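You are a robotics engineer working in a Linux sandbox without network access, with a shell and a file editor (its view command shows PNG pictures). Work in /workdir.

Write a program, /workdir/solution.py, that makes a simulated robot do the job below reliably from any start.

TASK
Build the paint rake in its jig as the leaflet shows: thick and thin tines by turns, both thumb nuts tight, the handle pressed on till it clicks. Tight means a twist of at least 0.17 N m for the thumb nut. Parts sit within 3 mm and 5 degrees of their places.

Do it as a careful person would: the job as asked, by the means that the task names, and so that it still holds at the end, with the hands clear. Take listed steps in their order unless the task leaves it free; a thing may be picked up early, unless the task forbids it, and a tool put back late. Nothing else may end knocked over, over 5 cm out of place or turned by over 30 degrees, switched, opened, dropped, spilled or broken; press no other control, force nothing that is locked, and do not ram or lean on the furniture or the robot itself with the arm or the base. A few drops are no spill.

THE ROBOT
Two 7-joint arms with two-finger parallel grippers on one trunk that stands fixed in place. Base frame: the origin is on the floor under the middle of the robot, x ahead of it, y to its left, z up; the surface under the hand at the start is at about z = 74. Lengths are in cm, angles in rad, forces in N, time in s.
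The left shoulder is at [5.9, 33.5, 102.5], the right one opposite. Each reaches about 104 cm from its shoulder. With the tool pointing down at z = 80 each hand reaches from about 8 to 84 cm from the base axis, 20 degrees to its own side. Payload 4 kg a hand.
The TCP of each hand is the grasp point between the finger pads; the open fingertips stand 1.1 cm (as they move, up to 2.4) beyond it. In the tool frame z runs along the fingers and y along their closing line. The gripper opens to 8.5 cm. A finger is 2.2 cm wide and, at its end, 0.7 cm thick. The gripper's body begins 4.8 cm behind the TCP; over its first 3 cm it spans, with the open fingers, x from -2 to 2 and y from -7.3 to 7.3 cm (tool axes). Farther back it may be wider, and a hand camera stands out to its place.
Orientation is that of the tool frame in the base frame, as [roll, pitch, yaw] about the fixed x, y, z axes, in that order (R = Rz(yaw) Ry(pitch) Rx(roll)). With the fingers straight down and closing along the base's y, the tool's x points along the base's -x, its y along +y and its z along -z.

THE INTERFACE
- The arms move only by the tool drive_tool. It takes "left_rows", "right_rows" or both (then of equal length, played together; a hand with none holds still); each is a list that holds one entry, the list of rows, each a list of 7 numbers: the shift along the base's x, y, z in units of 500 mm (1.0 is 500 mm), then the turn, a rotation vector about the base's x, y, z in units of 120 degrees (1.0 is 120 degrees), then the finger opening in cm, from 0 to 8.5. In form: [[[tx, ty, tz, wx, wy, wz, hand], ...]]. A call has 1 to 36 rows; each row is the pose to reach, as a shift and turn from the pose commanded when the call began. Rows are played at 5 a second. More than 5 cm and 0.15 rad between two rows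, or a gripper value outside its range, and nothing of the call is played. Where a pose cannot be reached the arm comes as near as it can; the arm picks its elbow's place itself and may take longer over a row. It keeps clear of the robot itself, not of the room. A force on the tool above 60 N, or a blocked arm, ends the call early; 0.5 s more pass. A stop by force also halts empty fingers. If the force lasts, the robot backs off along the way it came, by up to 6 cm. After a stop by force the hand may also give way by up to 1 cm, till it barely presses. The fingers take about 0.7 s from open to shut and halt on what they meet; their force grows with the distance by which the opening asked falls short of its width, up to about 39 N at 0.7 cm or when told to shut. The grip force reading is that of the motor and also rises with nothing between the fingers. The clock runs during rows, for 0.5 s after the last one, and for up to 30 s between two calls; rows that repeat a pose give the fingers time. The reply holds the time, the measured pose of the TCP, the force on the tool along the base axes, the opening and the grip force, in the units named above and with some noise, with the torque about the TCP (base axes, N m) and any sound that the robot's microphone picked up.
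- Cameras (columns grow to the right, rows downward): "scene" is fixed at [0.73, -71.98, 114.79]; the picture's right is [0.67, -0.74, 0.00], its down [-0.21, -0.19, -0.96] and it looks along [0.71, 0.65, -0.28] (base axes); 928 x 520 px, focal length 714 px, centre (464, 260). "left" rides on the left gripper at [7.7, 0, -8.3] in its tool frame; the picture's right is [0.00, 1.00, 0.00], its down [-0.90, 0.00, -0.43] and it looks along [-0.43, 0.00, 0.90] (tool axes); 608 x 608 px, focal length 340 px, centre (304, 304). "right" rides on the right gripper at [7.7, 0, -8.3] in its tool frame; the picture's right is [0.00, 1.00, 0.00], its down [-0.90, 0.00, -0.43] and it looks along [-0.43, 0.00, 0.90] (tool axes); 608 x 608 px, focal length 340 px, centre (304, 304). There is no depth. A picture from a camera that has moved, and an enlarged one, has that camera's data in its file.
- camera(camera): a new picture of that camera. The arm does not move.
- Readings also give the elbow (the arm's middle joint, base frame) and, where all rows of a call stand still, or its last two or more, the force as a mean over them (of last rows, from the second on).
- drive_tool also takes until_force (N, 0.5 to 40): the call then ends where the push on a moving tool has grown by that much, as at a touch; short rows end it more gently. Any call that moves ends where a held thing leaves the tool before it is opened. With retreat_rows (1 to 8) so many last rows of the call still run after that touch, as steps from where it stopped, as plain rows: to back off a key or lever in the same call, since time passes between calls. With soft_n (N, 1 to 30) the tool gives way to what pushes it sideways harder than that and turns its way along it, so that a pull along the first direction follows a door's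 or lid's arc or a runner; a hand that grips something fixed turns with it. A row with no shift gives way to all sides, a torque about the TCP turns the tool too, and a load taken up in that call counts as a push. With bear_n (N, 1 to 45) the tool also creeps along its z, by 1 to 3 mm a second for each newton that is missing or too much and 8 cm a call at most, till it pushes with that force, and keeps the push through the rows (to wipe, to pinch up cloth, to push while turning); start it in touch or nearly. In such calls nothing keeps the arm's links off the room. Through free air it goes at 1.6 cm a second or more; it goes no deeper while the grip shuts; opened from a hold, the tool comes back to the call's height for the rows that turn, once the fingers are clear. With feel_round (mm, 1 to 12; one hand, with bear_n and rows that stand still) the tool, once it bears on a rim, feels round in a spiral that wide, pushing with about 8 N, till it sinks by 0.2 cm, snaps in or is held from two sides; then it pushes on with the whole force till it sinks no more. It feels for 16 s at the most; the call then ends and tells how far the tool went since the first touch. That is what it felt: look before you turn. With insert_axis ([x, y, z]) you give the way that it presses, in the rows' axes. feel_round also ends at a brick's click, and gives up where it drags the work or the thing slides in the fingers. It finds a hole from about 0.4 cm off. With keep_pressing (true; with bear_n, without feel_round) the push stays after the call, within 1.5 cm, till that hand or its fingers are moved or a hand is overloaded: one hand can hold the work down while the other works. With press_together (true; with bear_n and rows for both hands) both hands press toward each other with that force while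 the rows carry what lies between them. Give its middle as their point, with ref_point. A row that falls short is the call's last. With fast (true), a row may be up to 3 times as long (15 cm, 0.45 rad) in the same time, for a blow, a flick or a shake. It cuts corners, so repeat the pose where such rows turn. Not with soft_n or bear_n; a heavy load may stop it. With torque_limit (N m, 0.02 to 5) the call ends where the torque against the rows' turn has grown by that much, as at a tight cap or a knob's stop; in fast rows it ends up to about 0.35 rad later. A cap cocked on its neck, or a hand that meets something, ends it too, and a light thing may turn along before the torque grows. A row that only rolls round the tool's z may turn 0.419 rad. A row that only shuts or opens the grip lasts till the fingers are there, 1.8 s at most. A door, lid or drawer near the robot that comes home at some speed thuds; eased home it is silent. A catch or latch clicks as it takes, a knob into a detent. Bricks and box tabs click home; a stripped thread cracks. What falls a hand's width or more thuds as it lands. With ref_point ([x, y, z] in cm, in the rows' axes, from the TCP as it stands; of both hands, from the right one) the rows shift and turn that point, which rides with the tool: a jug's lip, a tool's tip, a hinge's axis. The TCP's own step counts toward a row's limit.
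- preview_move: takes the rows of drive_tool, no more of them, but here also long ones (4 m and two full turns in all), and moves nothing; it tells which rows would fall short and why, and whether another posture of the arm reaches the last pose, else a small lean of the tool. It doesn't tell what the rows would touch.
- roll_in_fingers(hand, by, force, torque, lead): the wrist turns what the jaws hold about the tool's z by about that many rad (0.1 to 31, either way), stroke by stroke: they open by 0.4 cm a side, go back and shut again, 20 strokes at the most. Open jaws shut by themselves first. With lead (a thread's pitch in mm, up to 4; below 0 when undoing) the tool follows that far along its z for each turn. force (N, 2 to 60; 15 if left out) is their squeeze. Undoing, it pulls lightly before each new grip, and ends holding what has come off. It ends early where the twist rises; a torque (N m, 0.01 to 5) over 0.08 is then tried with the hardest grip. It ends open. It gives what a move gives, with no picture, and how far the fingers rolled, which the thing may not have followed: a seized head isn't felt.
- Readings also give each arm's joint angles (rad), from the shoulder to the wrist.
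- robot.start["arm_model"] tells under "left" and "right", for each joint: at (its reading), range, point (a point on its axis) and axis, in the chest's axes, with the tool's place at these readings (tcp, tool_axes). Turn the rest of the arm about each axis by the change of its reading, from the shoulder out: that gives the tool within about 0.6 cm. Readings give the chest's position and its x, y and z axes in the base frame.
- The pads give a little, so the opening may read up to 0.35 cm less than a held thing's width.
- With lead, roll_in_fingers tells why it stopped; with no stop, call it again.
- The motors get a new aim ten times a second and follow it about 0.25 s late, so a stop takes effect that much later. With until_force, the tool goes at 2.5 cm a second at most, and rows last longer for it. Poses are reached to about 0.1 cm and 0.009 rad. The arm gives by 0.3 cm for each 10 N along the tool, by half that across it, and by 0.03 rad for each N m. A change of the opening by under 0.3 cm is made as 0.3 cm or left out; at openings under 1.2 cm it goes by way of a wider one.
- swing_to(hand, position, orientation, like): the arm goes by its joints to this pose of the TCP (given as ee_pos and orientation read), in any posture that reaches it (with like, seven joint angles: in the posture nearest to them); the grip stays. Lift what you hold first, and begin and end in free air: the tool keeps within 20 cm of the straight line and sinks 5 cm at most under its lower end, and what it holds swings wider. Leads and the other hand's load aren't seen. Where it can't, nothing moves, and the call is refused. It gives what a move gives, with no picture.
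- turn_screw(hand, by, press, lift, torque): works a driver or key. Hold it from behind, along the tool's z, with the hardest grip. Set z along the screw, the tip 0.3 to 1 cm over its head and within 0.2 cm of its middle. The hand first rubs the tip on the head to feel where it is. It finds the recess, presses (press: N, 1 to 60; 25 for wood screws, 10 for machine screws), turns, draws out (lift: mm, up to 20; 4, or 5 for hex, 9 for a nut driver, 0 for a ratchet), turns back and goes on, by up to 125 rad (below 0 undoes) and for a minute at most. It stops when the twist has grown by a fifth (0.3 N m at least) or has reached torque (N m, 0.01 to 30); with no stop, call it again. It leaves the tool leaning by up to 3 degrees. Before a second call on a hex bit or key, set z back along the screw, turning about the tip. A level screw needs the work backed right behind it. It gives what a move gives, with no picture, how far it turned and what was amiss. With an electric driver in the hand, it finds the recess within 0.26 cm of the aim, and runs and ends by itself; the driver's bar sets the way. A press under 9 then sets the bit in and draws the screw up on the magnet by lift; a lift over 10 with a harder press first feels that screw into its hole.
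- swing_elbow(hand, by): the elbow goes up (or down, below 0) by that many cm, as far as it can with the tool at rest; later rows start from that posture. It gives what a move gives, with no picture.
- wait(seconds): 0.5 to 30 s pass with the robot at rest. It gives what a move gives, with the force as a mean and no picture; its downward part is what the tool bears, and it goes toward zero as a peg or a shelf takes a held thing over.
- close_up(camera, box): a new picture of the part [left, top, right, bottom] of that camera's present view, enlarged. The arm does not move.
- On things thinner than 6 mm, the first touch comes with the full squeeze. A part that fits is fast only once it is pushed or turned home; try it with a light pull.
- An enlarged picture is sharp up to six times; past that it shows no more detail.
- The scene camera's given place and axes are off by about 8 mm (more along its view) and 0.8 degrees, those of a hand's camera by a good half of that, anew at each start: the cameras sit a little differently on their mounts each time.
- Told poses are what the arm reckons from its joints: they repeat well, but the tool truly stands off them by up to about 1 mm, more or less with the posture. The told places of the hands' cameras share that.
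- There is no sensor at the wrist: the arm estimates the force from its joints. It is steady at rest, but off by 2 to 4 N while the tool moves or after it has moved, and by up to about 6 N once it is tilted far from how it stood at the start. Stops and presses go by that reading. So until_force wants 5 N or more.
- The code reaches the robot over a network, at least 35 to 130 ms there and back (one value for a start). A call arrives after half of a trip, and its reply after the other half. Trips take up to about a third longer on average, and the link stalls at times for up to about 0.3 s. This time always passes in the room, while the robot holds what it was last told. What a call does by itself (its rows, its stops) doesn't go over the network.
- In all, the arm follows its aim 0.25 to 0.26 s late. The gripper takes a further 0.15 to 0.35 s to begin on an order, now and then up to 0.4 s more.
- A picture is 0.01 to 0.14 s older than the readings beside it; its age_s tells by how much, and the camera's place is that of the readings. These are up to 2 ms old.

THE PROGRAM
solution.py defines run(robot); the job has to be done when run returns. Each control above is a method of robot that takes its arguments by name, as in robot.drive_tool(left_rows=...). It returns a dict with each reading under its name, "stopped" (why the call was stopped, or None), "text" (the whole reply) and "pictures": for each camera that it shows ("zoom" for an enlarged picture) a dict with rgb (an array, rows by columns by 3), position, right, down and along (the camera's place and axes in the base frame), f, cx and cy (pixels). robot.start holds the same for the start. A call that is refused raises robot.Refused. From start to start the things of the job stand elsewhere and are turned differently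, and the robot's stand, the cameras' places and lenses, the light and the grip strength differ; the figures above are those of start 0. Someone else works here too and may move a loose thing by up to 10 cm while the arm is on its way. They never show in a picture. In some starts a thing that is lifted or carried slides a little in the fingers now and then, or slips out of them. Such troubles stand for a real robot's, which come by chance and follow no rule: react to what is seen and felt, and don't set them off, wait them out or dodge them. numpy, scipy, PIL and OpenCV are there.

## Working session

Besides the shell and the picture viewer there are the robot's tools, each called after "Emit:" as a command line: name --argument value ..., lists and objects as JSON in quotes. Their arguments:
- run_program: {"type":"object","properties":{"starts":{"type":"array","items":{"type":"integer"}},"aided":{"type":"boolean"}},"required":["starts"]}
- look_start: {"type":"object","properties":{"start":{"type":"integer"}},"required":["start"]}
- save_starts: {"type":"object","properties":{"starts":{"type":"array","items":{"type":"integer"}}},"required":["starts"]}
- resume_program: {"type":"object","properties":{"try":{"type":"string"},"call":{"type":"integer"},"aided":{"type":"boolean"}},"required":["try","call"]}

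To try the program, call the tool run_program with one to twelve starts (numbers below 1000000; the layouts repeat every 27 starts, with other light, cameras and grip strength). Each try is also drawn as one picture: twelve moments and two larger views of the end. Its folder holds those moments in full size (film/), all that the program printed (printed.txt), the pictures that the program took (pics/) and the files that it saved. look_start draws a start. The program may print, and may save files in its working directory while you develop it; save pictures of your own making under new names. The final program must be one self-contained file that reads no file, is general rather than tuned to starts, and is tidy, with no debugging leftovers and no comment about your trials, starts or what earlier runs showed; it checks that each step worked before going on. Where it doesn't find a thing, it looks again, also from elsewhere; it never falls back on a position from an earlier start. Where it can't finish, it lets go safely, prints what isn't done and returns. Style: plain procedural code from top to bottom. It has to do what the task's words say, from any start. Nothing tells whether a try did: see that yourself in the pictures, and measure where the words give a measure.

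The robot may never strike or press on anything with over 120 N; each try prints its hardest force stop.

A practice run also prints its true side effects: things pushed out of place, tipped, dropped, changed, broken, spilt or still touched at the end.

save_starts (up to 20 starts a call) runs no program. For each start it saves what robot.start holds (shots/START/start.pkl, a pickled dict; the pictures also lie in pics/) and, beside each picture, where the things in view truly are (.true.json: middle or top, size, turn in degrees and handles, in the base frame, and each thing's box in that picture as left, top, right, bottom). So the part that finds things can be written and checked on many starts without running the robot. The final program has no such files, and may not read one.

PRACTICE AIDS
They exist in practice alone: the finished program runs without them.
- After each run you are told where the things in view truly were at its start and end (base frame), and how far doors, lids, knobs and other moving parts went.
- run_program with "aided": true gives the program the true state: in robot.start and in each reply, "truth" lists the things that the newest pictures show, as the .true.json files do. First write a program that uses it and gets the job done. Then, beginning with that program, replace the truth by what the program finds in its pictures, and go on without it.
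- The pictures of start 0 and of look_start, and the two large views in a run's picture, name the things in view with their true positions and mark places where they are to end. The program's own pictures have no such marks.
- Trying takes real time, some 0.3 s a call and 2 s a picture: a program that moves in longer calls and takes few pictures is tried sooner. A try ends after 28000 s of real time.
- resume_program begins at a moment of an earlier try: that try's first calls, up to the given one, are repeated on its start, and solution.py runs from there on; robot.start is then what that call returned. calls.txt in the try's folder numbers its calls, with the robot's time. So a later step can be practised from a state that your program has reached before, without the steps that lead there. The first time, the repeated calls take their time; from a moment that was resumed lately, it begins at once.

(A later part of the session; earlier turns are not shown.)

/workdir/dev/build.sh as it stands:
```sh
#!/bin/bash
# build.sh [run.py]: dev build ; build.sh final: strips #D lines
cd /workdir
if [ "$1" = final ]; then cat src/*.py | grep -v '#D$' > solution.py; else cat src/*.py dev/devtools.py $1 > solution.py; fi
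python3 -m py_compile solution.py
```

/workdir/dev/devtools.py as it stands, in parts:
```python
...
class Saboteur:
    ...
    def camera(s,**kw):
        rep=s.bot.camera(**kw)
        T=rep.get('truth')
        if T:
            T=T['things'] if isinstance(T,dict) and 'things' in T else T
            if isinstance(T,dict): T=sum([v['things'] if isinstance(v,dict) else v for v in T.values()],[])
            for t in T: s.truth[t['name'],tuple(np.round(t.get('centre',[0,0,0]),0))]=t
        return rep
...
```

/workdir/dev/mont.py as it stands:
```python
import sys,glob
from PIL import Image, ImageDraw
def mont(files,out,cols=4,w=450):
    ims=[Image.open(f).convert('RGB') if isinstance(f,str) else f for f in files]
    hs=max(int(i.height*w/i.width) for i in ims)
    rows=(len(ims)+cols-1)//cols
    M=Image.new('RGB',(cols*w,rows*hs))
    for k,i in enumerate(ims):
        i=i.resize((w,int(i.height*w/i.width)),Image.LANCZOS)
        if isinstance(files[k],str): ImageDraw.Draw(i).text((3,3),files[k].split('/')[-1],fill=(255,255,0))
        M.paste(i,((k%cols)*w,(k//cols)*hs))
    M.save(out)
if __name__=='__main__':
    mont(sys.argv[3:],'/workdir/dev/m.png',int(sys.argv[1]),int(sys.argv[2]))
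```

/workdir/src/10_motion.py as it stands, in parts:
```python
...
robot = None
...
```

```bash
cd /workdir; dev/build.sh final; wc solution.py; ls runs/034*; grep -n "keeps its posture" -r runs/034*/printed.txt runs/0[23]*/printed.txt | head -20; sed -n 490,512p runs/034_start59/calls.txt | cut -c1-220
```

```text
 1934 11884 88027 solution.py
runs/034_start54:
calls.txt
elbow.txt
film
film.png
log.txt
n000.pkl
n001.pkl
n002.pkl
n003.pkl
n004.pkl
n005.pkl
n006.pkl
n007.pkl
n008.pkl
n009.pkl
n010.pkl
n011.pkl
n012.pkl
n013.pkl
n014.pkl
n015.pkl
n016.pkl
n017.pkl
n018.pkl
n019.pkl
n020.pkl
n021.pkl
n022.pkl
n023.pkl
n024.pkl
n025.pkl
n026.pkl
n027.pkl
n028.pkl
n029.pkl
n030.pkl
n031.pkl
n032.pkl
n033.pkl
n034.pkl
n035.pkl
n036.pkl
n037.pkl
n038.pkl
n039.pkl
n040.pkl
n041.pkl
n042.pkl
n043.pkl
n044.pkl
pics
printed.txt
solution.py
state.pkl
state1.pkl
state10.pkl
state11.pkl
state2.pkl
state3.pkl
state4.pkl
state5.pkl
state6.pkl
state7.pkl
state8.pkl
state9.pkl
stock0.pkl
stock1.pkl
stock10.pkl
stock2.pkl
stock3.pkl
stock4.pkl
stock5.pkl
stock6.pkl
stock7.pkl
stock8.pkl
stock9.pkl

runs/034_start55:
calls.txt
close5.pkl
close7.pkl
close8.pkl
close9.pkl
elbow.txt
film
film.png
log.txt
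n000.pkl
n001.pkl
n002.pkl
n003.pkl
n004.pkl
n005.pkl
n006.pkl
n007.pkl
n008.pkl
n009.pkl
n010.pkl
n011.pkl
n012.pkl
n013.pkl
n014.pkl
n015.pkl
n016.pkl
n017.pkl
n018.pkl
n019.pkl
n020.pkl
n021.pkl
n022.pkl
n023.pkl
n024.pkl
n025.pkl
n026.pkl
n027.pkl
n028.pkl
n029.pkl
n030.pkl
n031.pkl
n032.pkl
n033.pkl
n034.pkl
n035.pkl
n036.pkl
n037.pkl
n038.pkl
n039.pkl
n040.pkl
n041.pkl
n042.pkl
n043.pkl
n044.pkl
n045.pkl
n046.pkl
n047.pkl
n048.pkl
n049.pkl
n050.pkl
n051.pkl
n052.pkl
n053.pkl
n054.pkl
n055.pkl
n056.pkl
n057.pkl
n058.pkl
n059.pkl
n060.pkl
n061.pkl
n062.pkl
n063.pkl
n064.pkl
n065.pkl
n066.pkl
n067.pkl
n068.pkl
n069.pkl
n070.pkl
n071.pkl
n072.pkl
n073.pkl
n074.pkl
n075.pkl
n076.pkl
n077.pkl
n078.pkl
n079.pkl
n080.pkl
n081.pkl
n082.pkl
n083.pkl
n084.pkl
n085.pkl
n086.pkl
n087.pkl
n088.pkl
n089.pkl
n090.pkl
n091.pkl
n092.pkl
n093.pkl
pics
printed.txt
solution.py
state.pkl
state1.pkl
state2.pkl
state3.pkl
state4.pkl
state5.pkl
stock0.pkl
stock1.pkl
stock2.pkl
stock3.pkl
stock4.pkl
stock6.pkl

runs/034_start57:
calls.txt
close8.pkl
elbow.txt
film
film.png
log.txt
n000.pkl
n001.pkl
n002.pkl
n003.pkl
n004.pkl
n005.pkl
n006.pkl
n007.pkl
n008.pkl
n009.pkl
n010.pkl
n011.pkl
n012.pkl
n013.pkl
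n014.pkl
n015.pkl
n016.pkl
n017.pkl
n018.pkl
n019.pkl
n020.pkl
n021.pkl
n022.pkl
n023.pkl
n024.pkl
n025.pkl
n026.pkl
n027.pkl
n028.pkl
n029.pkl
n030.pkl
n031.pkl
n032.pkl
n033.pkl
n034.pkl
n035.pkl
n036.pkl
n037.pkl
n038.pkl
n039.pkl
n040.pkl
n041.pkl
n042.pkl
n043.pkl
n044.pkl
n045.pkl
n046.pkl
n047.pkl
n048.pkl
n049.pkl
n050.pkl
n051.pkl
n052.pkl
n053.pkl
n054.pkl
n055.pkl
n056.pkl
n057.pkl
n058.pkl
n059.pkl
n060.pkl
n061.pkl
n062.pkl
n063.pkl
n064.pkl
n065.pkl
n066.pkl
n067.pkl
n068.pkl
n069.pkl
n070.pkl
n071.pkl
n072.pkl
n073.pkl
n074.pkl
n075.pkl
n076.pkl
n077.pkl
n078.pkl
n079.pkl
n080.pkl
n081.pkl
n082.pkl
n083.pkl
n084.pkl
n085.pkl
n086.pkl
n087.pkl
n088.pkl
n089.pkl
n090.pkl
n091.pkl
n092.pkl
n093.pkl
n094.pkl
n095.pkl
n096.pkl
n097.pkl
n098.pkl
n099.pkl
n100.pkl
pics
printed.txt
solution.py
state.pkl
state1.pkl
state2.pkl
state3.pkl
state4.pkl
state5.pkl
state6.pkl
state7.pkl
stock0.pkl
stock1.pkl
stock2.pkl
stock3.pkl
stock4.pkl
stock5.pkl
stock6.pkl
stock7.pkl

runs/034_start59:
calls.txt
elbow.txt
film
film.png
log.txt
n000.pkl
n001.pkl
n002.pkl
n003.pkl
n004.pkl
n005.pkl
n006.pkl
n007.pkl
n008.pkl
n009.pkl
n010.pkl
n011.pkl
n012.pkl
n013.pkl
n014.pkl
n015.pkl
n016.pkl
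n017.pkl
n018.pkl
n019.pkl
n020.pkl
n021.pkl
n022.pkl
n023.pkl
n024.pkl
n025.pkl
n026.pkl
n027.pkl
n028.pkl
n029.pkl
n030.pkl
n031.pkl
n032.pkl
n033.pkl
n034.pkl
n035.pkl
n036.pkl
n037.pkl
n038.pkl
n039.pkl
n040.pkl
n041.pkl
n042.pkl
n043.pkl
n044.pkl
n045.pkl
n046.pkl
n047.pkl
n048.pkl
n049.pkl
n050.pkl
n051.pkl
n052.pkl
n053.pkl
n054.pkl
n055.pkl
n056.pkl
n057.pkl
n058.pkl
n059.pkl
n060.pkl
n061.pkl
n062.pkl
n063.pkl
n064.pkl
n065.pkl
n066.pkl
n067.pkl
n068.pkl
n069.pkl
n070.pkl
n071.pkl
n072.pkl
n073.pkl
n074.pkl
n075.pkl
n076.pkl
n077.pkl
n078.pkl
n079.pkl
n080.pkl
n081.pkl
n082.pkl
n083.pkl
pics
printed.txt
solution.py
state.pkl
state1.pkl
state10.pkl
state2.pkl
state3.pkl
state4.pkl
state5.pkl
state6.pkl
state7.pkl
state8.pkl
state9.pkl
stock0.pkl
stock1.pkl
stock2.pkl
stock3.pkl
stock4.pkl
stock5.pkl
stock6.pkl
stock7.pkl
stock8.pkl
stock9.pkl

runs/034_start62:
calls.txt
close11.pkl
close12.pkl
close13.pkl
close14.pkl
close15.pkl
close17.pkl
close18.pkl
close19.pkl
close20.pkl
close21.pkl
close22.pkl
close24.pkl
close4.pkl
close6.pkl
close7.pkl
close8.pkl
close9.pkl
elbow.txt
film
film.png
log.txt
n000.pkl
n001.pkl
n002.pkl
n003.pkl
n004.pkl
n005.pkl
n006.pkl
n007.pkl
n008.pkl
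n009.pkl
n010.pkl
n011.pkl
n012.pkl
n013.pkl
n014.pkl
n015.pkl
n016.pkl
n017.pkl
n018.pkl
n019.pkl
n020.pkl
n021.pkl
n022.pkl
n023.pkl
n024.pkl
n025.pkl
n026.pkl
n027.pkl
n028.pkl
n029.pkl
n030.pkl
n031.pkl
n032.pkl
n033.pkl
n034.pkl
n035.pkl
n036.pkl
n037.pkl
n038.pkl
n039.pkl
n040.pkl
n041.pkl
n042.pkl
n043.pkl
n044.pkl
n045.pkl
n046.pkl
n047.pkl
n048.pkl
n049.pkl
n050.pkl
n051.pkl
n052.pkl
n053.pkl
n054.pkl
n055.pkl
n056.pkl
n057.pkl
n058.pkl
n059.pkl
n060.pkl
n061.pkl
n062.pkl
n063.pkl
n064.pkl
n065.pkl
n066.pkl
n067.pkl
n068.pkl
n069.pkl
n070.pkl
n071.pkl
n072.pkl
n073.pkl
n074.pkl
n075.pkl
n076.pkl
n077.pkl
n078.pkl
n079.pkl
n080.pkl
n081.pkl
n082.pkl
n083.pkl
n084.pkl
n085.pkl
n086.pkl
n087.pkl
n088.pkl
n089.pkl
n090.pkl
n091.pkl
n092.pkl
n093.pkl
n094.pkl
n095.pkl
n096.pkl
n097.pkl
n098.pkl
pics
printed.txt
solution.py
state.pkl
state1.pkl
state2.pkl
state3.pkl
state4.pkl
state5.pkl
state6.pkl
state7.pkl
stock0.pkl
stock1.pkl
stock10.pkl
stock16.pkl
stock2.pkl
stock23.pkl
stock3.pkl
stock5.pkl

runs/034_start65:
calls.txt
elbow.txt
film
film.png
log.txt
n000.pkl
n001.pkl
n002.pkl
n003.pkl
n004.pkl
n005.pkl
n006.pkl
n007.pkl
n008.pkl
n009.pkl
n010.pkl
n011.pkl
n012.pkl
n013.pkl
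n014.pkl
n015.pkl
n016.pkl
n017.pkl
n018.pkl
n019.pkl
n020.pkl
n021.pkl
n022.pkl
n023.pkl
n024.pkl
n025.pkl
n026.pkl
n027.pkl
n028.pkl
n029.pkl
n030.pkl
n031.pkl
n032.pkl
n033.pkl
n034.pkl
n035.pkl
n036.pkl
n037.pkl
n038.pkl
n039.pkl
n040.pkl
n041.pkl
n042.pkl
n043.pkl
n044.pkl
n045.pkl
n046.pkl
n047.pkl
n048.pkl
n049.pkl
n050.pkl
n051.pkl
n052.pkl
n053.pkl
n054.pkl
n055.pkl
n056.pkl
n057.pkl
n058.pkl
n059.pkl
n060.pkl
n061.pkl
n062.pkl
n063.pkl
n064.pkl
n065.pkl
n066.pkl
n067.pkl
n068.pkl
n069.pkl
n070.pkl
n071.pkl
n072.pkl
n073.pkl
n074.pkl
n075.pkl
n076.pkl
n077.pkl
n078.pkl
n079.pkl
n080.pkl
n081.pkl
n082.pkl
n083.pkl
n084.pkl
n085.pkl
n086.pkl
n087.pkl
n088.pkl
n089.pkl
n090.pkl
n091.pkl
n092.pkl
n093.pkl
n094.pkl
n095.pkl
n096.pkl
n097.pkl
pics
printed.txt
solution.py
state.pkl
state1.pkl
state2.pkl
state3.pkl
state4.pkl
state5.pkl
state6.pkl
stock0.pkl
stock1.pkl
stock2.pkl
stock3.pkl
stock4.pkl
stock5.pkl
stock6.pkl
runs/034_start59/printed.txt:9:The left arm keeps its posture: a call was refused: it found no way there; nothing moved
runs/034_start59/printed.txt:10:The left arm keeps its posture: a call was refused: it found no way there; nothing moved
runs/028_start40/printed.txt:11:The right arm keeps its posture: a call was refused: it found no way there; nothing moved
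runs/028_start40/printed.txt:13:The right arm keeps its posture: a call was refused: it found no way there; nothing moved
runs/028_start40/printed.txt:15:The right arm keeps its posture: a call was refused: it found no way there; nothing moved
runs/034_start59/printed.txt:9:The left arm keeps its posture: a call was refused: it found no way there; nothing moved
runs/034_start59/printed.txt:10:The left arm keeps its posture: a call was refused: it found no way there; nothing moved
490 728.9 s drive_tool
491 730.4 s drive_tool
492 731.2 s drive_tool
493 731.9 s drive_tool
494 733.1 s drive_tool
495 733.9 s drive_tool
496 735.0 s drive_tool
497 735.0 s close_up
498 736.2 s drive_tool
499 737.7 s drive_tool
500 740.6 s drive_tool
501 741.7 s swing_elbow
502 746.3 s drive_tool
503 747.8 s drive_tool
504 747.9 s close_up
505 750.9 s drive_tool
506 751.0 s close_up
507 752.8 s drive_tool
508 752.8 s close_up
509 753.8 s drive_tool
510 754.5 s drive_tool
511 756.3 s drive_tool
512 757.4 s drive_tool
```

Emit:
run_program --starts '[60,81,82]'

```text
start 60: the program ran to its end; ended at 1514 s after 899 calls; force stops 1, the hardest at 60 N; side effects: rk nut2 on the floor; picture: runs/035_start60/film.png
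truly, at the start (base frame, cm): rake jig middle [66.3, 1.9, 77.3], turned -2.0 degrees; rake spine middle [60.1, -33.1, 76.9], turned -79.0 degrees; thick tine middle [67.5, 16.4, 77.6], turned -90.0 degrees; thin tine middle [72.5, 29.6, 77.6], turned -90.0 degrees; thick tine middle [67.5, 29.6, 77.6], turned -90.0 degrees; thin tine middle [72.5, 20.8, 77.6], turned -90.0 degrees; thick tine middle [72.5, 25.2, 77.6], turned -90.0 degrees; thin tine middle [67.5, 20.8, 77.6], turned -90.0 degrees; thick tine middle [67.5, 25.2, 77.6], turned -90.0 degrees; clamp bar middle [71.7, -44.2, 76.1], turned -87.0 degrees; thumb nut middle [74.9, -26.1, 75.5], turned 156.0 degrees; thumb nut middle [81.8, -33.6, 75.3], turned -38.0 degrees; rake handle middle [82.4, -42.4, 75.9], turned 48.0 degrees; parts board middle [70.5, 23.0, 76.5], turned -90.0 degrees; parts board middle [71.4, -37.1, 74.4], turned -88.0 degrees
truly, at the end (base frame, cm): rake jig middle [54.3, 2.5, 77.3], turned -2.0 degrees; rake spine middle [54.3, 2.5, 82.0], turned 178.0 degrees; thick tine middle [61.5, 2.2, 79.7], turned -47.0 degrees; thin tine middle [49.5, 2.6, 79.7], turned -46.0 degrees; thick tine middle [47.1, 2.7, 79.7], turned -51.0 degrees; thin tine middle [54.3, 2.5, 79.7], turned -49.0 degrees; thick tine middle [56.7, 2.4, 79.7], turned -49.0 degrees; thin tine middle [59.1, 2.3, 79.7], turned -48.0 degrees; thick tine middle [51.9, 2.6, 79.7], turned -37.0 degrees; clamp bar middle [54.3, 2.5, 83.4], turned 178.0 degrees; thumb nut middle [64.5, 2.2, 83.9], turned -30.0 degrees; rake handle middle [82.6, -42.7, 75.8], turned -7.0 degrees; parts board middle [71.4, -37.1, 74.4], turned -88.0 degrees; parts board middle [70.4, 23.0, 76.5], turned -90.0 degrees; paint-stained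 t-shirt middle [76.2, 48.0, 79.0], its own corners (two of the hem, then the upper outer ends) [[78.1, 57.8, 74.2], [77.7, 54.2, 74.1], [68.0, 58.2, 76.1], [74.4, 58.0, 74.3]], the middle of its top edge [75.7, 42.2, 83.5], 13% lying open
Stopped: a thumb nut is not found where a hand can grip it. Not done: screw a thumb nut on; tighten the thumb nuts; press the handle on; slide the jig back to its place; look the rake over.

start 81: the program ran to its end; ended at 1318 s after 759 calls; force stops 0; side effects: none; picture: runs/035_start81/film.png
truly, at the start (base frame, cm): rake jig middle [60.5, 6.4, 77.3], turned 173.0 degrees; rake spine middle [53.3, -31.8, 77.1], turned -93.0 degrees; thick tine middle [57.5, 21.4, 77.6], turned -90.0 degrees; thin tine middle [62.5, 34.6, 77.6], turned -90.0 degrees; thick tine middle [57.5, 34.6, 77.6], turned -90.0 degrees; thin tine middle [62.5, 25.8, 77.6], turned -90.0 degrees; thick tine middle [62.5, 30.2, 77.6], turned -90.0 degrees; thin tine middle [57.5, 25.8, 77.6], turned -90.0 degrees; thick tine middle [57.5, 30.2, 77.6], turned -90.0 degrees; clamp bar middle [59.1, -32.2, 76.1], turned -93.0 degrees; thumb nut middle [69.7, -20.4, 75.5], turned -20.0 degrees; thumb nut middle [71.7, -26.3, 75.2], turned -156.0 degrees; rake handle middle [65.2, -41.7, 76.3], turned 52.0 degrees; parts board middle [60.8, -32.3, 74.4], turned -93.0 degrees; parts board middle [60.5, 28.0, 76.5], turned -90.0 degrees; paint-stained t-shirt middle [66.0, 53.5, 79.4], its own corners (two of the hem, then the upper outer ends) [[68.1, 62.9, 74.2], [67.7, 59.2, 74.1], [58.2, 63.3, 76.1], [64.4, 63.0, 74.2]], the middle of its top edge [66.2, 48.6, 83.9], 12% lying open
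truly, at the end (base frame, cm): rake jig middle [59.8, 6.6, 77.3], turned 173.0 degrees; rake spine middle [59.8, 6.6, 82.0], turned 173.0 degrees; thick tine middle [66.9, 5.7, 79.7], turned -52.0 degrees; thick tine middle [52.6, 7.4, 79.7], turned -52.0 degrees; thin tine middle [64.5, 6.0, 79.7], turned -52.0 degrees; thick tine middle [62.1, 6.3, 79.7], turned -52.0 degrees; clamp bar middle [59.8, 6.6, 83.4], turned 174.0 degrees; thumb nut middle [69.9, 5.4, 83.8], turned -53.0 degrees; thumb nut middle [49.6, 7.7, 83.8], turned 161.0 degrees; rake handle middle [59.8, 6.6, 87.1], turned -138.0 degrees; parts board middle [60.6, 28.0, 76.5], turned -90.0 degrees; parts board middle [60.8, -32.3, 74.4], turned -93.0 degrees; paint-stained t-shirt middle [66.0, 53.5, 79.4], its own corners (two of the hem, then the upper outer ends) [[68.1, 62.9, 74.2], [67.7, 59.2, 74.1], [58.2, 63.3, 76.1], [64.4, 63.0, 74.2]], the middle of its top edge [66.2, 48.6, 83.9], 12% lying open
The rake is built.

start 82: the program ran to its end; ended at 1020 s after 559 calls; force stops 0; side effects: none; picture: runs/035_start82/film.png
truly, at the start (base frame, cm): rake jig middle [55.8, -0.8, 77.3], turned 17.0 degrees; rake spine middle [55.3, -23.1, 77.1], turned 102.0 degrees; thick tine middle [57.5, 26.4, 77.6], turned -90.0 degrees; thin tine middle [62.5, 39.6, 77.6], turned -90.0 degrees; thick tine middle [57.5, 39.6, 77.6], turned -90.0 degrees; thin tine middle [62.5, 30.8, 77.6], turned -90.0 degrees; thick tine middle [62.5, 35.2, 77.6], turned -90.0 degrees; thin tine middle [57.5, 30.8, 77.6], turned -90.0 degrees; thick tine middle [57.5, 35.2, 77.6], turned -90.0 degrees; clamp bar middle [61.1, -26.8, 76.1], turned -86.0 degrees; thumb nut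 middle [66.4, -14.0, 75.5], turned 169.0 degrees; thumb nut middle [71.7, -24.6, 75.5], turned 132.0 degrees; rake handle middle [72.0, -35.9, 76.3], turned -33.0 degrees; parts board middle [62.8, -26.7, 74.4], turned -86.0 degrees; parts board middle [60.5, 33.0, 76.5], turned -90.0 degrees
truly, at the end (base frame, cm): rake jig middle [55.8, -0.8, 77.3], turned 17.0 degrees; rake spine middle [55.8, -0.8, 82.0], turned 17.0 degrees; thick tine middle [49.0, -3.0, 79.7], turned -32.0 degrees; thin tine middle [60.4, 0.6, 79.7], turned -28.0 degrees; thick tine middle [62.7, 1.3, 79.7], turned -37.0 degrees; thin tine middle [51.3, -2.2, 79.7], turned -29.0 degrees; thick tine middle [53.5, -1.6, 79.7], turned -28.0 degrees; thin tine middle [55.8, -0.8, 79.7], turned -32.0 degrees; thick tine middle [58.1, -0.1, 79.7], turned -27.0 degrees; clamp bar middle [55.8, -0.8, 83.4], turned -162.0 degrees; thumb nut middle [46.1, -3.9, 83.8], turned 100.0 degrees; thumb nut middle [65.6, 2.2, 83.8], turned 40.0 degrees; rake handle middle [55.9, -0.8, 87.1], turned -82.0 degrees; parts board middle [60.5, 33.0, 76.5], turned -90.0 degrees; parts board middle [62.8, -26.7, 74.4], turned -86.0 degrees; paint-stained t-shirt middle [66.0, 58.5, 79.4], its own corners (two of the hem, then the upper outer ends) [[68.1, 67.9, 74.2], [67.7, 64.2, 74.1], [58.2, 68.3, 76.1], [64.4, 68.0, 74.2]], the middle of its top edge [66.2, 53.6, 83.9], 12% lying open
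The rake is built.
```

View /workdir/runs/035_start60/film.png

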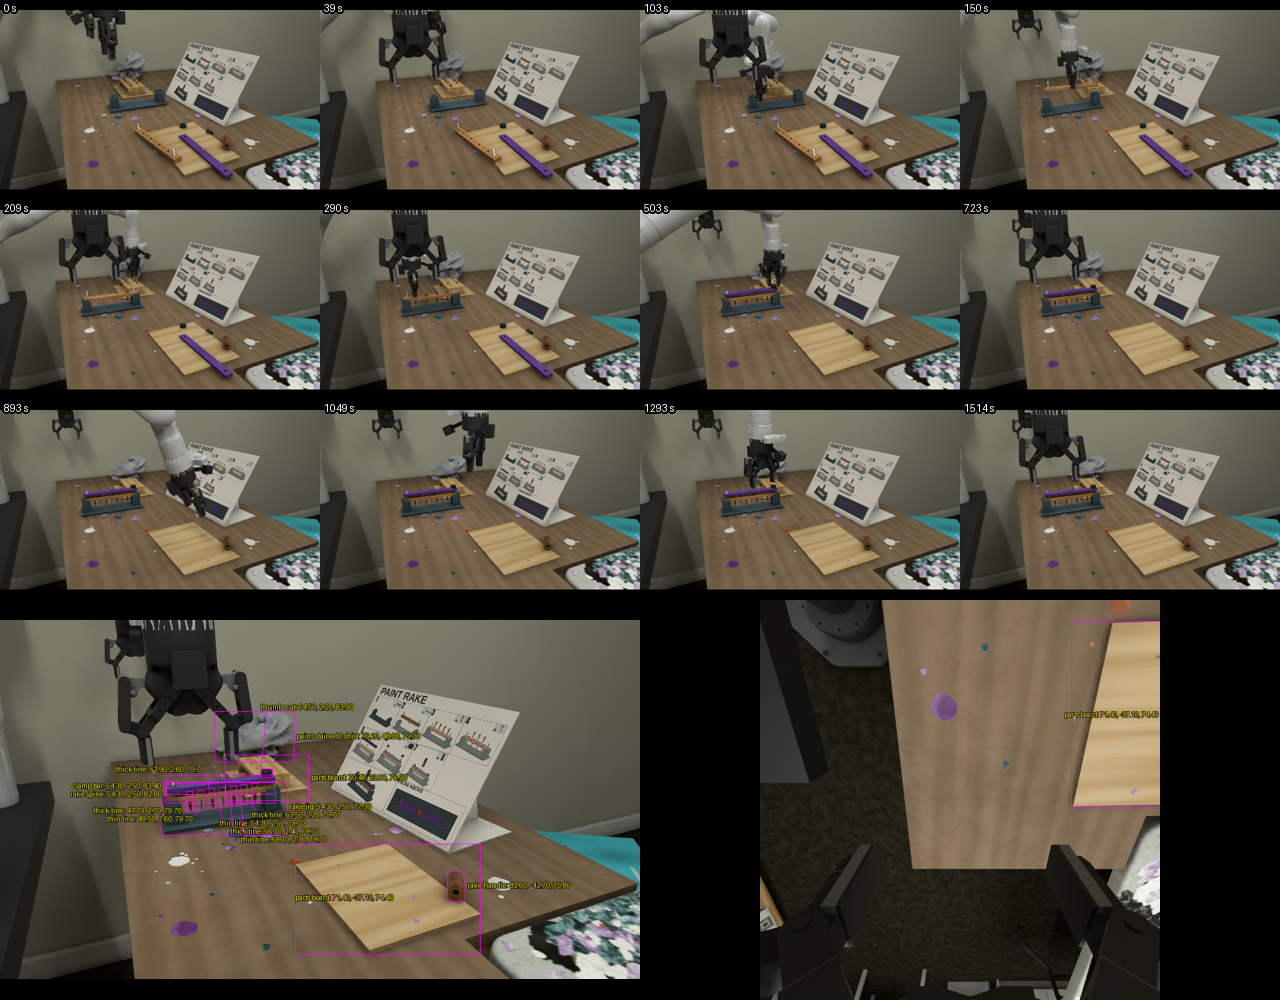

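```bash
cd /workdir; cat dev/pics.py; ls runs/035_start60/pics | wc -l; awk '{print $4}' runs/035_start60/calls.txt | sort | uniq -c; grep -n "roll_in" runs/035_start60/calls.txt; head -3 runs/035_start60/calls.txt; grep -v "drive_tool$" runs/035_start60/calls.txt | grep -v -E "close_up$|camera$" | head -40
```

```text
# pics.py RUN_START t0 t1 : montage of the program's pictures between two robot times
import sys,glob,re
sys.path.insert(0,'/workdir/dev')
from mont import mont
from PIL import Image,ImageDraw
run=glob.glob('/workdir/runs/'+sys.argv[1].replace('_','_start'))[0]
T=[float(l.split()[1]) for l in open(run+'/calls.txt') if l.split()[-1] in('camera','close_up')]
P=sorted(p for p in glob.glob(run+'/pics/*.png'))
P=P[len(P)-len(T):]
ims=[]
for t,p in zip(T,P):
    if float(sys.argv[2])<=t<=float(sys.argv[3]):
        im=Image.open(p).convert('RGB').resize((300,300)); ImageDraw.Draw(im).text((4,4),'%.0f %s'%(t,p.split('/')[-1]),fill=(255,255,0)); ims.append(im)
mont(ims,'/workdir/dev/m.png',min(6,len(ims)),260)
624
    163 camera
    146 close_up
    582 drive_tool
      3 roll_in_fingers
      4 swing_elbow
      1 swing_to
364:364 502.7 s roll_in_fingers
368:368 555.1 s roll_in_fingers
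372:372 575.9 s roll_in_fingers
1 3.0 s drive_tool
2 6.2 s drive_tool
3 8.2 s drive_tool
364 502.7 s roll_in_fingers
368 555.1 s roll_in_fingers
372 575.9 s roll_in_fingers
468 738.8 s swing_elbow
543 871.2 s swing_elbow
686 1131.8 s swing_to
745 1235.5 s swing_elbow
881 1485.2 s swing_elbow
```

```bash
cd /workdir; sed -n 290,364p runs/035_start60/calls.txt | tr '\n' ';'; ls runs/035_start60/pics | head; python3 dev/pics.py 035_60 375 480
```

```text
290 365.7 s close_up;291 366.6 s drive_tool;292 367.8 s drive_tool;293 368.8 s drive_tool;294 368.9 s close_up;295 369.8 s drive_tool;296 370.6 s drive_tool;297 371.4 s drive_tool;298 372.1 s drive_tool;299 377.5 s drive_tool;300 379.3 s drive_tool;301 380.3 s drive_tool;302 380.4 s close_up;303 381.4 s drive_tool;304 381.5 s close_up;305 382.6 s drive_tool;306 383.6 s drive_tool;307 386.7 s drive_tool;308 389.1 s drive_tool;309 389.2 s camera;310 390.2 s drive_tool;311 390.3 s camera;312 391.2 s drive_tool;313 392.0 s drive_tool;314 393.8 s drive_tool;315 394.7 s drive_tool;316 395.5 s drive_tool;317 397.4 s drive_tool;318 398.2 s drive_tool;319 399.2 s drive_tool;320 399.3 s camera;321 402.5 s drive_tool;322 402.6 s camera;323 403.9 s drive_tool;324 404.0 s camera;325 405.7 s drive_tool;326 406.5 s drive_tool;327 406.6 s camera;328 407.4 s drive_tool;329 408.3 s drive_tool;330 409.1 s drive_tool;331 410.7 s drive_tool;332 411.5 s drive_tool;333 412.3 s drive_tool;334 413.1 s drive_tool;335 413.8 s drive_tool;336 417.2 s drive_tool;337 418.6 s drive_tool;338 419.6 s drive_tool;339 419.7 s camera;340 420.7 s drive_tool;341 420.8 s close_up;342 423.9 s drive_tool;343 424.0 s close_up;344 424.9 s drive_tool;345 425.0 s close_up;346 425.9 s drive_tool;347 426.7 s drive_tool;348 428.3 s drive_tool;349 429.1 s drive_tool;350 429.9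 s drive_tool;351 431.2 s drive_tool;352 432.0 s drive_tool;353 433.0 s drive_tool;354 433.1 s close_up;355 435.4 s drive_tool;356 435.5 s close_up;357 436.8 s drive_tool;358 436.9 s close_up;359 437.9 s drive_tool;360 438.0 s close_up;361 438.8 s drive_tool;362 439.6 s drive_tool;363 441.4 s drive_tool;364 502.7 s roll_in_fingers;000_left.json
000_left.png
000_right.json
000_right.png
000_scene.json
000_scene.png
005_right.json
005_right.png
007_right.json
007_right.png
```

View /workdir/dev/m.png

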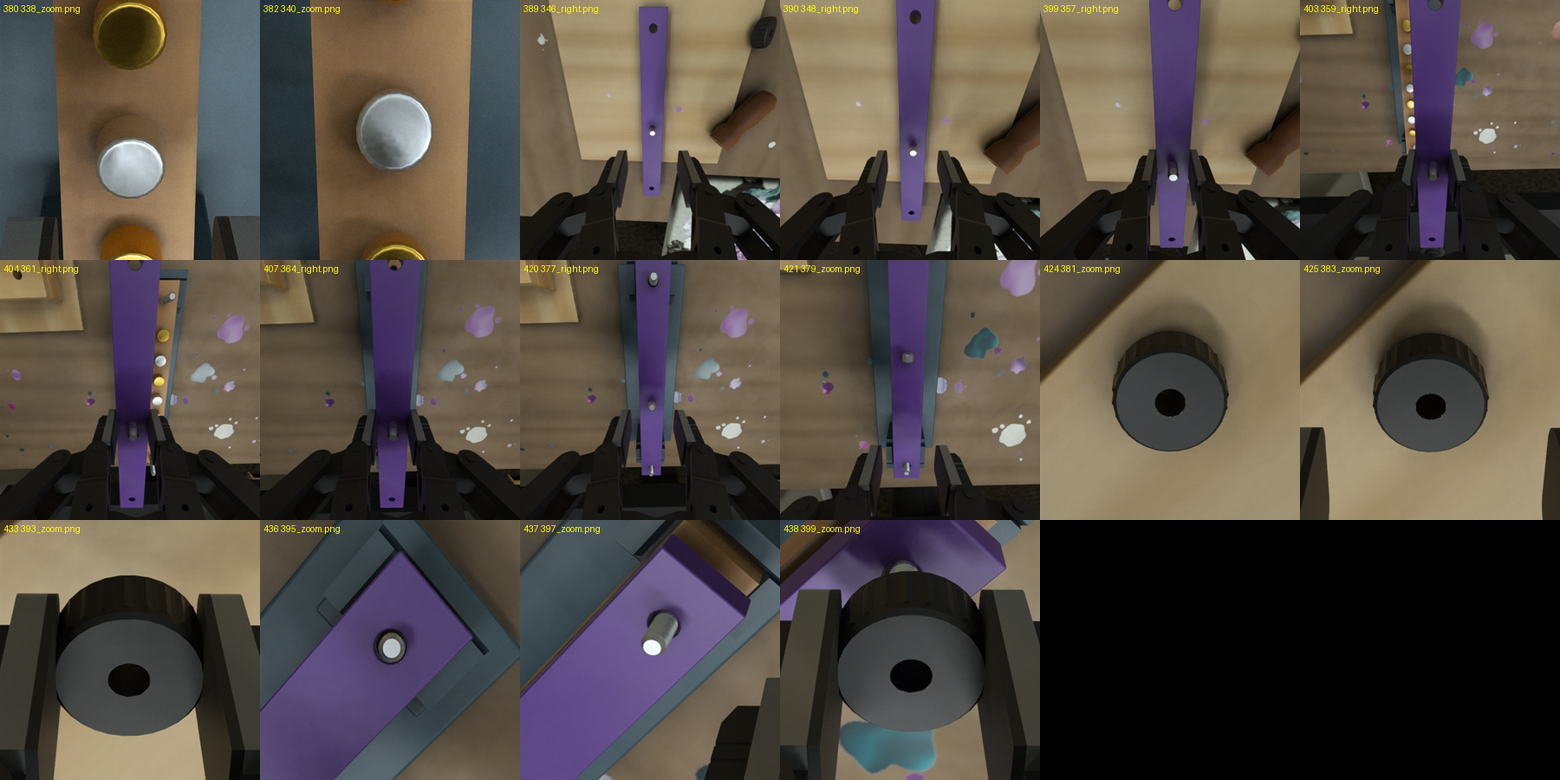

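```bash
cd /workdir; sed -n 372,425p runs/035_start60/calls.txt | tr '\n' ';'; python3 dev/pics.py 035_60 575 650; ls runs/035_start60/ runs/035_start60/film
```

```text
372 575.9 s roll_in_fingers;373 576.0 s close_up;374 576.8 s drive_tool;375 577.6 s drive_tool;376 578.4 s drive_tool;377 579.2 s drive_tool;378 580.2 s drive_tool;379 584.6 s drive_tool;380 584.7 s close_up;381 585.6 s drive_tool;382 585.7 s close_up;383 586.6 s drive_tool;384 587.4 s drive_tool;385 589.1 s drive_tool;386 589.9 s drive_tool;387 591.1 s drive_tool;388 591.9 s drive_tool;389 592.9 s drive_tool;390 593.0 s close_up;391 595.1 s drive_tool;392 597.1 s drive_tool;393 598.1 s drive_tool;394 599.1 s drive_tool;395 602.5 s drive_tool;396 605.2 s drive_tool;397 605.3 s camera;398 607.4 s drive_tool;399 607.5 s camera;400 610.3 s drive_tool;401 610.4 s camera;402 613.0 s drive_tool;403 613.1 s camera;404 615.9 s drive_tool;405 616.0 s camera;406 618.4 s drive_tool;407 618.5 s camera;408 622.1 s drive_tool;409 622.2 s camera;410 625.2 s drive_tool;411 625.2 s camera;412 629.1 s drive_tool;413 629.1 s camera;414 631.0 s drive_tool;415 633.7 s drive_tool;416 633.8 s camera;417 636.6 s drive_tool;418 636.7 s camera;419 638.7 s drive_tool;420 638.8 s camera;421 641.4 s drive_tool;422 641.5 s camera;423 644.3 s drive_tool;424 644.4 s camera;425 646.8 s drive_tool;runs/035_start60/:
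calls.txt
film
film.png
pics
printed.txt
solution.py

runs/035_start60/film:
00_0s.png
01_39s.png
02_103s.png
03_150s.png
04_209s.png
05_290s.png
06_503s.png
07_723s.png
08_893s.png
09_1049s.png
10_1293s.png
11_1514s.png
```

View /workdir/dev/m.png

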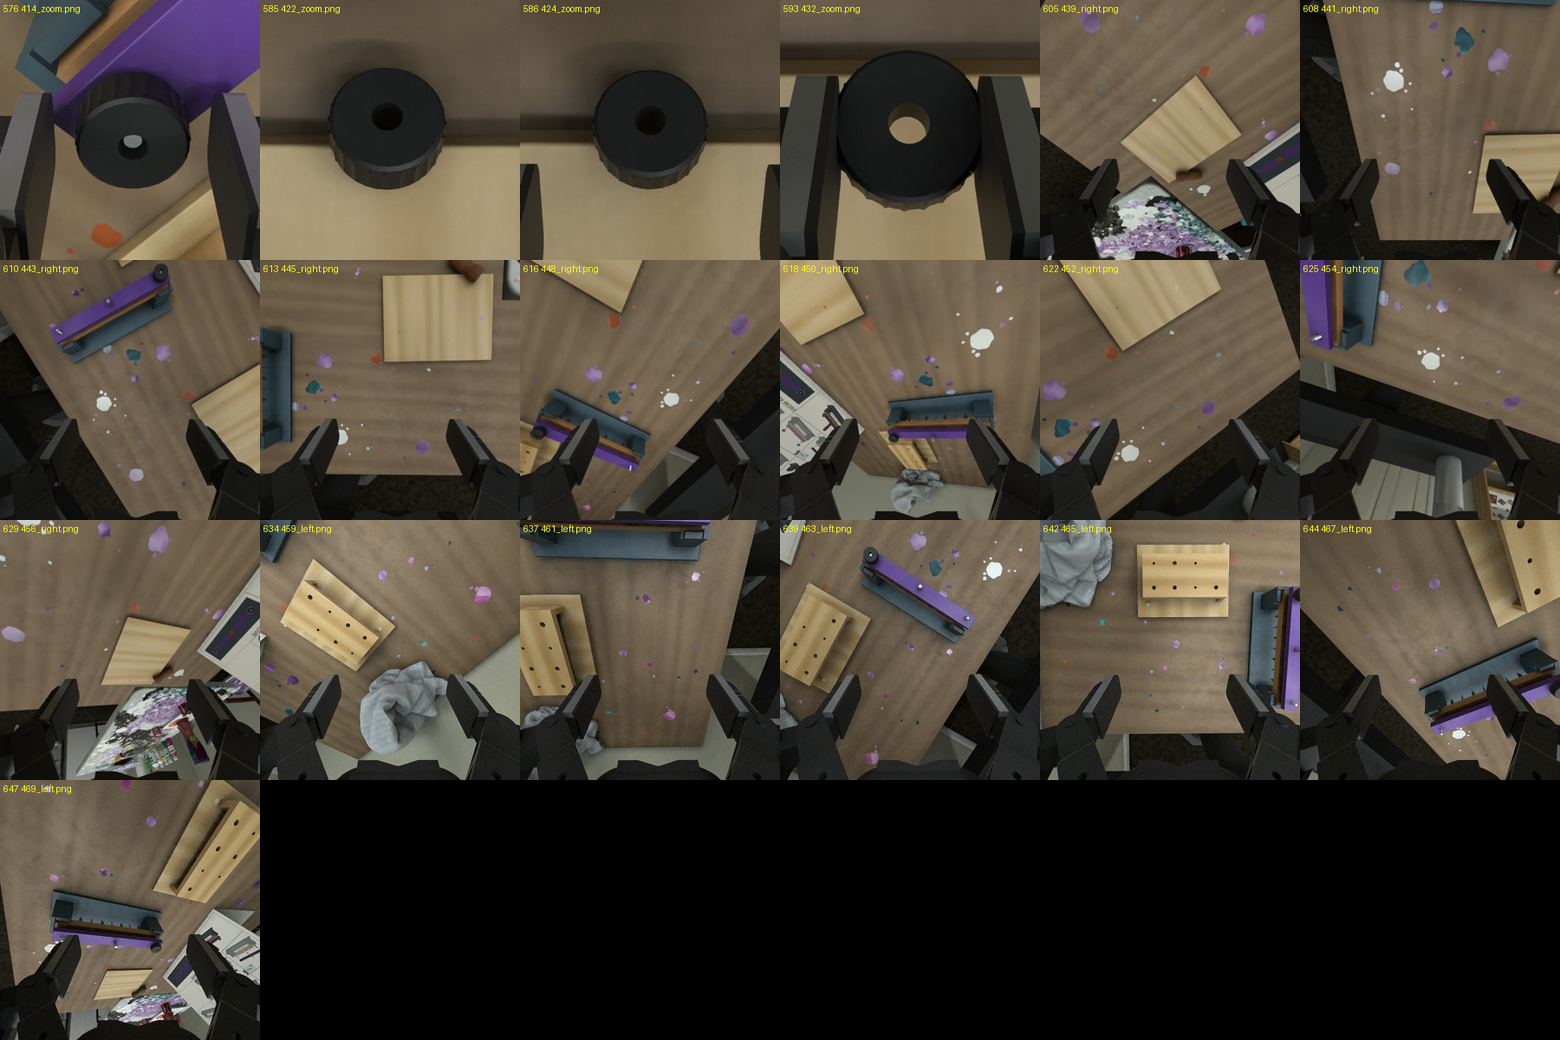

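```bash
cd /workdir; cp solution.py dev/final_035.txt; cat > solution.py <<'E'
import numpy as np
def nuts(rep):
    T=rep.get('truth'); 
    if not T: return []
    T=T['things'] if isinstance(T,dict) and 'things' in T else T
    if isinstance(T,dict): T=sum([v['things'] if isinstance(v,dict) else v for v in T.values()],[])
    return [t.get('centre') or t.get('middle') for t in T if 'nut' in t['name']]
def run(robot):
    print(robot.start['text'][:900])
    for k in range(24):
        rep=robot.camera(camera='scene')
        print(rep['t'],nuts(rep))
        if k>12: robot.wait(seconds=0.5)
E
```

```text
(no output)
```

Emit:
resume_program --try "035_start60" --call 391 --aided true

```text
start 60: the program crashed; ended at 595 s after 1 calls; force stops 0; side effects: rk nut2 is still touched; picture: runs/036_start60/film.png
truly, at the start (base frame, cm): rake jig middle [66.3, 1.9, 77.3], turned -2.0 degrees; rake spine middle [60.1, -33.1, 76.9], turned -79.0 degrees; thick tine middle [67.5, 16.4, 77.6], turned -90.0 degrees; thin tine middle [72.5, 29.6, 77.6], turned -90.0 degrees; thick tine middle [67.5, 29.6, 77.6], turned -90.0 degrees; thin tine middle [72.5, 20.8, 77.6], turned -90.0 degrees; thick tine middle [72.5, 25.2, 77.6], turned -90.0 degrees; thin tine middle [67.5, 20.8, 77.6], turned -90.0 degrees; thick tine middle [67.5, 25.2, 77.6], turned -90.0 degrees; clamp bar middle [71.7, -44.2, 76.1], turned -87.0 degrees; thumb nut middle [74.9, -26.1, 75.5], turned 156.0 degrees; thumb nut middle [81.8, -33.6, 75.3], turned -38.0 degrees; rake handle middle [82.4, -42.4, 75.9], turned 48.0 degrees; parts board middle [70.5, 23.0, 76.5], turned -90.0 degrees; parts board middle [71.4, -37.1, 74.4], turned -88.0 degrees
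truly, at the end (base frame, cm): rake jig middle [54.3, 2.5, 77.3], turned -2.0 degrees; rake spine middle [54.3, 2.5, 82.0], turned 178.0 degrees; thick tine middle [61.5, 2.2, 79.7], turned -47.0 degrees; thin tine middle [49.5, 2.6, 79.7], turned -46.0 degrees; thick tine middle [47.1, 2.7, 79.7], turned -51.0 degrees; thin tine middle [54.3, 2.5, 79.7], turned -49.0 degrees; thick tine middle [56.7, 2.4, 79.7], turned -49.0 degrees; thin tine middle [59.1, 2.3, 79.7], turned -48.0 degrees; thick tine middle [51.9, 2.6, 79.7], turned -37.0 degrees; clamp bar middle [54.3, 2.5, 83.4], turned 178.0 degrees; thumb nut middle [64.5, 2.2, 83.9], turned -30.0 degrees; thumb nut middle [73.7, -33.6, 87.5], turned -38.0 degrees; rake handle middle [82.6, -42.7, 75.8], turned -7.0 degrees; parts board middle [71.4, -37.1, 74.4], turned -88.0 degrees; leaflet middle [97.1, -9.0, 87.3], turned -82.0 degrees; parts board middle [70.4, 23.0, 76.5], turned -90.0 degrees
t: 595.1
left_ee_pos: [41.97, 40.0, 101.89]
left_orientation: [-3.138, 0.004, -1.569]
left_ft_force: [0.4, 1.0, -1.3]
left_moment: [-0.17, 0.35, -0.17]
left_opening: 8.47
left_finger_force: 0.1
left_joint angles: [-0.841, 0.255, -0.81, 1.742, 0.199, 1.225, 1.55]
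left_elbow: [12.29, 41.1, 143.29]
right_ee_pos: [73.38, -33.61, 89.66]
right_orientation: [3.136, -0.152, 0.028]
right_ft_force: [2.2, -0.6, -1.7]
right_moment: [0.14, 0.26, 0.19]
right_opening: 2.42
right_finger_force: 22.2
right_joint angles: [-0.03, 0.887, -0.045, 0.97, 0.038, 1.134, 0.019]
right_elbow: [38.5, -34.48, 129.1]
right joints allow a turn about the tool's z of: [3.491, -3.316]
chest position: [-0.0, 0.01, 102.47]
chest axes: [[1.0, 0.0, 0.0], [0.0, 1.0, 0.0], [0.0, 0.0, 1.0]]
Traceback (most recent call last):
  File "solution.py", line 12, in run
    print(rep['t'],nuts(rep))
          ~~~^^^^^
KeyError: 't'
```

```bash
cd /workdir; sed -i "s/print(rep\['t'\],nuts(rep))/print(k,nuts(rep))/; s/\[:900\]/[:1100].replace('\\\\n',' | ')/" solution.py; cat solution.py | tail -6
```

```text
def run(robot):
    print(robot.start['text'][:1100].replace('\n',' | '))
    for k in range(24):
        rep=robot.camera(camera='scene')
        print(k,nuts(rep))
        if k>12: robot.wait(seconds=0.5)
```

Emit:
resume_program --try "035_start60" --call 392 --aided true

```text
start 60: the program ran to its end; ended at 613 s after 35 calls; force stops 0; side effects: rk nut2 is still touched; picture: runs/037_start60/film.png
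truly, at the start (base frame, cm): rake jig middle [66.3, 1.9, 77.3], turned -2.0 degrees; rake spine middle [60.1, -33.1, 76.9], turned -79.0 degrees; thick tine middle [67.5, 16.4, 77.6], turned -90.0 degrees; thin tine middle [72.5, 29.6, 77.6], turned -90.0 degrees; thick tine middle [67.5, 29.6, 77.6], turned -90.0 degrees; thin tine middle [72.5, 20.8, 77.6], turned -90.0 degrees; thick tine middle [72.5, 25.2, 77.6], turned -90.0 degrees; thin tine middle [67.5, 20.8, 77.6], turned -90.0 degrees; thick tine middle [67.5, 25.2, 77.6], turned -90.0 degrees; clamp bar middle [71.7, -44.2, 76.1], turned -87.0 degrees; thumb nut middle [74.9, -26.1, 75.5], turned 156.0 degrees; thumb nut middle [81.8, -33.6, 75.3], turned -38.0 degrees; rake handle middle [82.4, -42.4, 75.9], turned 48.0 degrees; parts board middle [70.5, 23.0, 76.5], turned -90.0 degrees; parts board middle [71.4, -37.1, 74.4], turned -88.0 degrees
truly, at the end (base frame, cm): rake jig middle [54.3, 2.5, 77.3], turned -2.0 degrees; rake spine middle [54.3, 2.5, 82.0], turned 178.0 degrees; thick tine middle [61.5, 2.2, 79.7], turned -47.0 degrees; thin tine middle [49.5, 2.6, 79.7], turned -46.0 degrees; thick tine middle [47.1, 2.7, 79.7], turned -51.0 degrees; thin tine middle [54.3, 2.5, 79.7], turned -49.0 degrees; thick tine middle [56.7, 2.4, 79.7], turned -49.0 degrees; thin tine middle [59.1, 2.3, 79.7], turned -48.0 degrees; thick tine middle [51.9, 2.6, 79.7], turned -37.0 degrees; clamp bar middle [54.3, 2.5, 83.4], turned 178.0 degrees; thumb nut middle [64.5, 2.2, 83.9], turned -30.0 degrees; thumb nut middle [36.2, 8.0, 87.7], turned -34.0 degrees; rake handle middle [82.6, -42.7, 75.8], turned -7.0 degrees; parts board middle [70.4, 23.0, 76.5], turned -90.0 degrees; paint-stained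 t-shirt middle [76.0, 48.5, 79.4], its own corners (two of the hem, then the upper outer ends) [[78.1, 57.8, 74.2], [77.7, 54.2, 74.1], [68.2, 58.3, 76.1], [74.4, 58.0, 74.2]], the middle of its top edge [76.2, 43.6, 83.9], 12% lying open
t: 598.7 | left_ee_pos: [41.98, 40.0, 101.89] | left_orientation: [-3.138, 0.004, -1.569] | left_ft_force: [1.6, 0.9, -1.5] | left_moment: [-0.11, 0.52, -0.11] | left_opening: 8.47 | left_finger_force: 0.1 | left_joint angles: [-0.84, 0.257, -0.81, 1.742, 0.199, 1.225, 1.55] | left_elbow: [12.29, 41.1, 143.29] | right_ee_pos: [34.98, 8.0, 89.51] | right_orientation: [3.14, -0.602, -0.002] | right_ft_force: [2.3, -2.8, -1.3] | right_moment: [0.56, 0.13, 0.49] | right_opening: 2.42 | right_finger_force: 22.2 | right_joint angles: [1.702, 0.592, 0.592, 1.885, 0.461, 0.583, -1.597] | right_elbow: [3.5, -9.38, 137.2] | right joints allow a turn about the tool's z of: [0.698, -5.236] | chest position: [-0.0, 0.01, 102.47] | chest axes: [[1.0, 0.0, -0.0001], [0.0, 1.0, 0.0], [0.0001, 0.0, 1.0]]
0 [[64.5, 2.2, 83.9], [36.2, 8.0, 87.7]]
1 [[64.5, 2.2, 83.9], [36.2, 8.0, 87.7]]
2 [[64.5, 2.2, 83.9], [36.2, 8.0, 87.7]]
3 [[64.5, 2.2, 83.9], [36.2, 8.0, 87.7]]
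4 [[64.5, 2.2, 83.9], [36.2, 8.0, 87.7]]
5 [[64.5, 2.2, 83.9], [36.2, 8.0, 87.7]]
6 [[64.5, 2.2, 83.9], [36.2, 8.0, 87.7]]
7 [[64.5, 2.2, 83.9], [36.2, 8.0, 87.7]]
8 [[64.5, 2.2, 83.9], [36.2, 8.0, 87.7]]
9 [[64.5, 2.2, 83.9], [36.2, 8.0, 87.7]]
10 [[64.5, 2.2, 83.9], [36.2, 8.0, 87.7]]
11 [[64.5, 2.2, 83.9], [36.2, 8.0, 87.7]]
12 [[64.5, 2.2, 83.9], [36.2, 8.0, 87.7]]
13 [[64.5, 2.2, 83.9], [36.2, 8.0, 87.7]]
14 [[64.5, 2.2, 83.9], [36.2, 8.0, 87.7]]
15 [[64.5, 2.2, 83.9], [36.2, 8.0, 87.7]]
16 [[64.5, 2.2, 83.9], [36.2, 8.0, 87.7]]
17 [[64.5, 2.2, 83.9], [36.2, 8.0, 87.7]]
18 [[64.5, 2.2, 83.9], [36.2, 8.0, 87.7]]
19 [[64.5, 2.2, 83.9], [36.2, 8.0, 87.7]]
20 [[64.5, 2.2, 83.9], [36.2, 8.0, 87.7]]
21 [[64.5, 2.2, 83.9], [36.2, 8.0, 87.7]]
22 [[64.5, 2.2, 83.9], [36.2, 8.0, 87.7]]
23 [[64.5, 2.2, 83.9], [36.2, 8.0, 87.7]]
```

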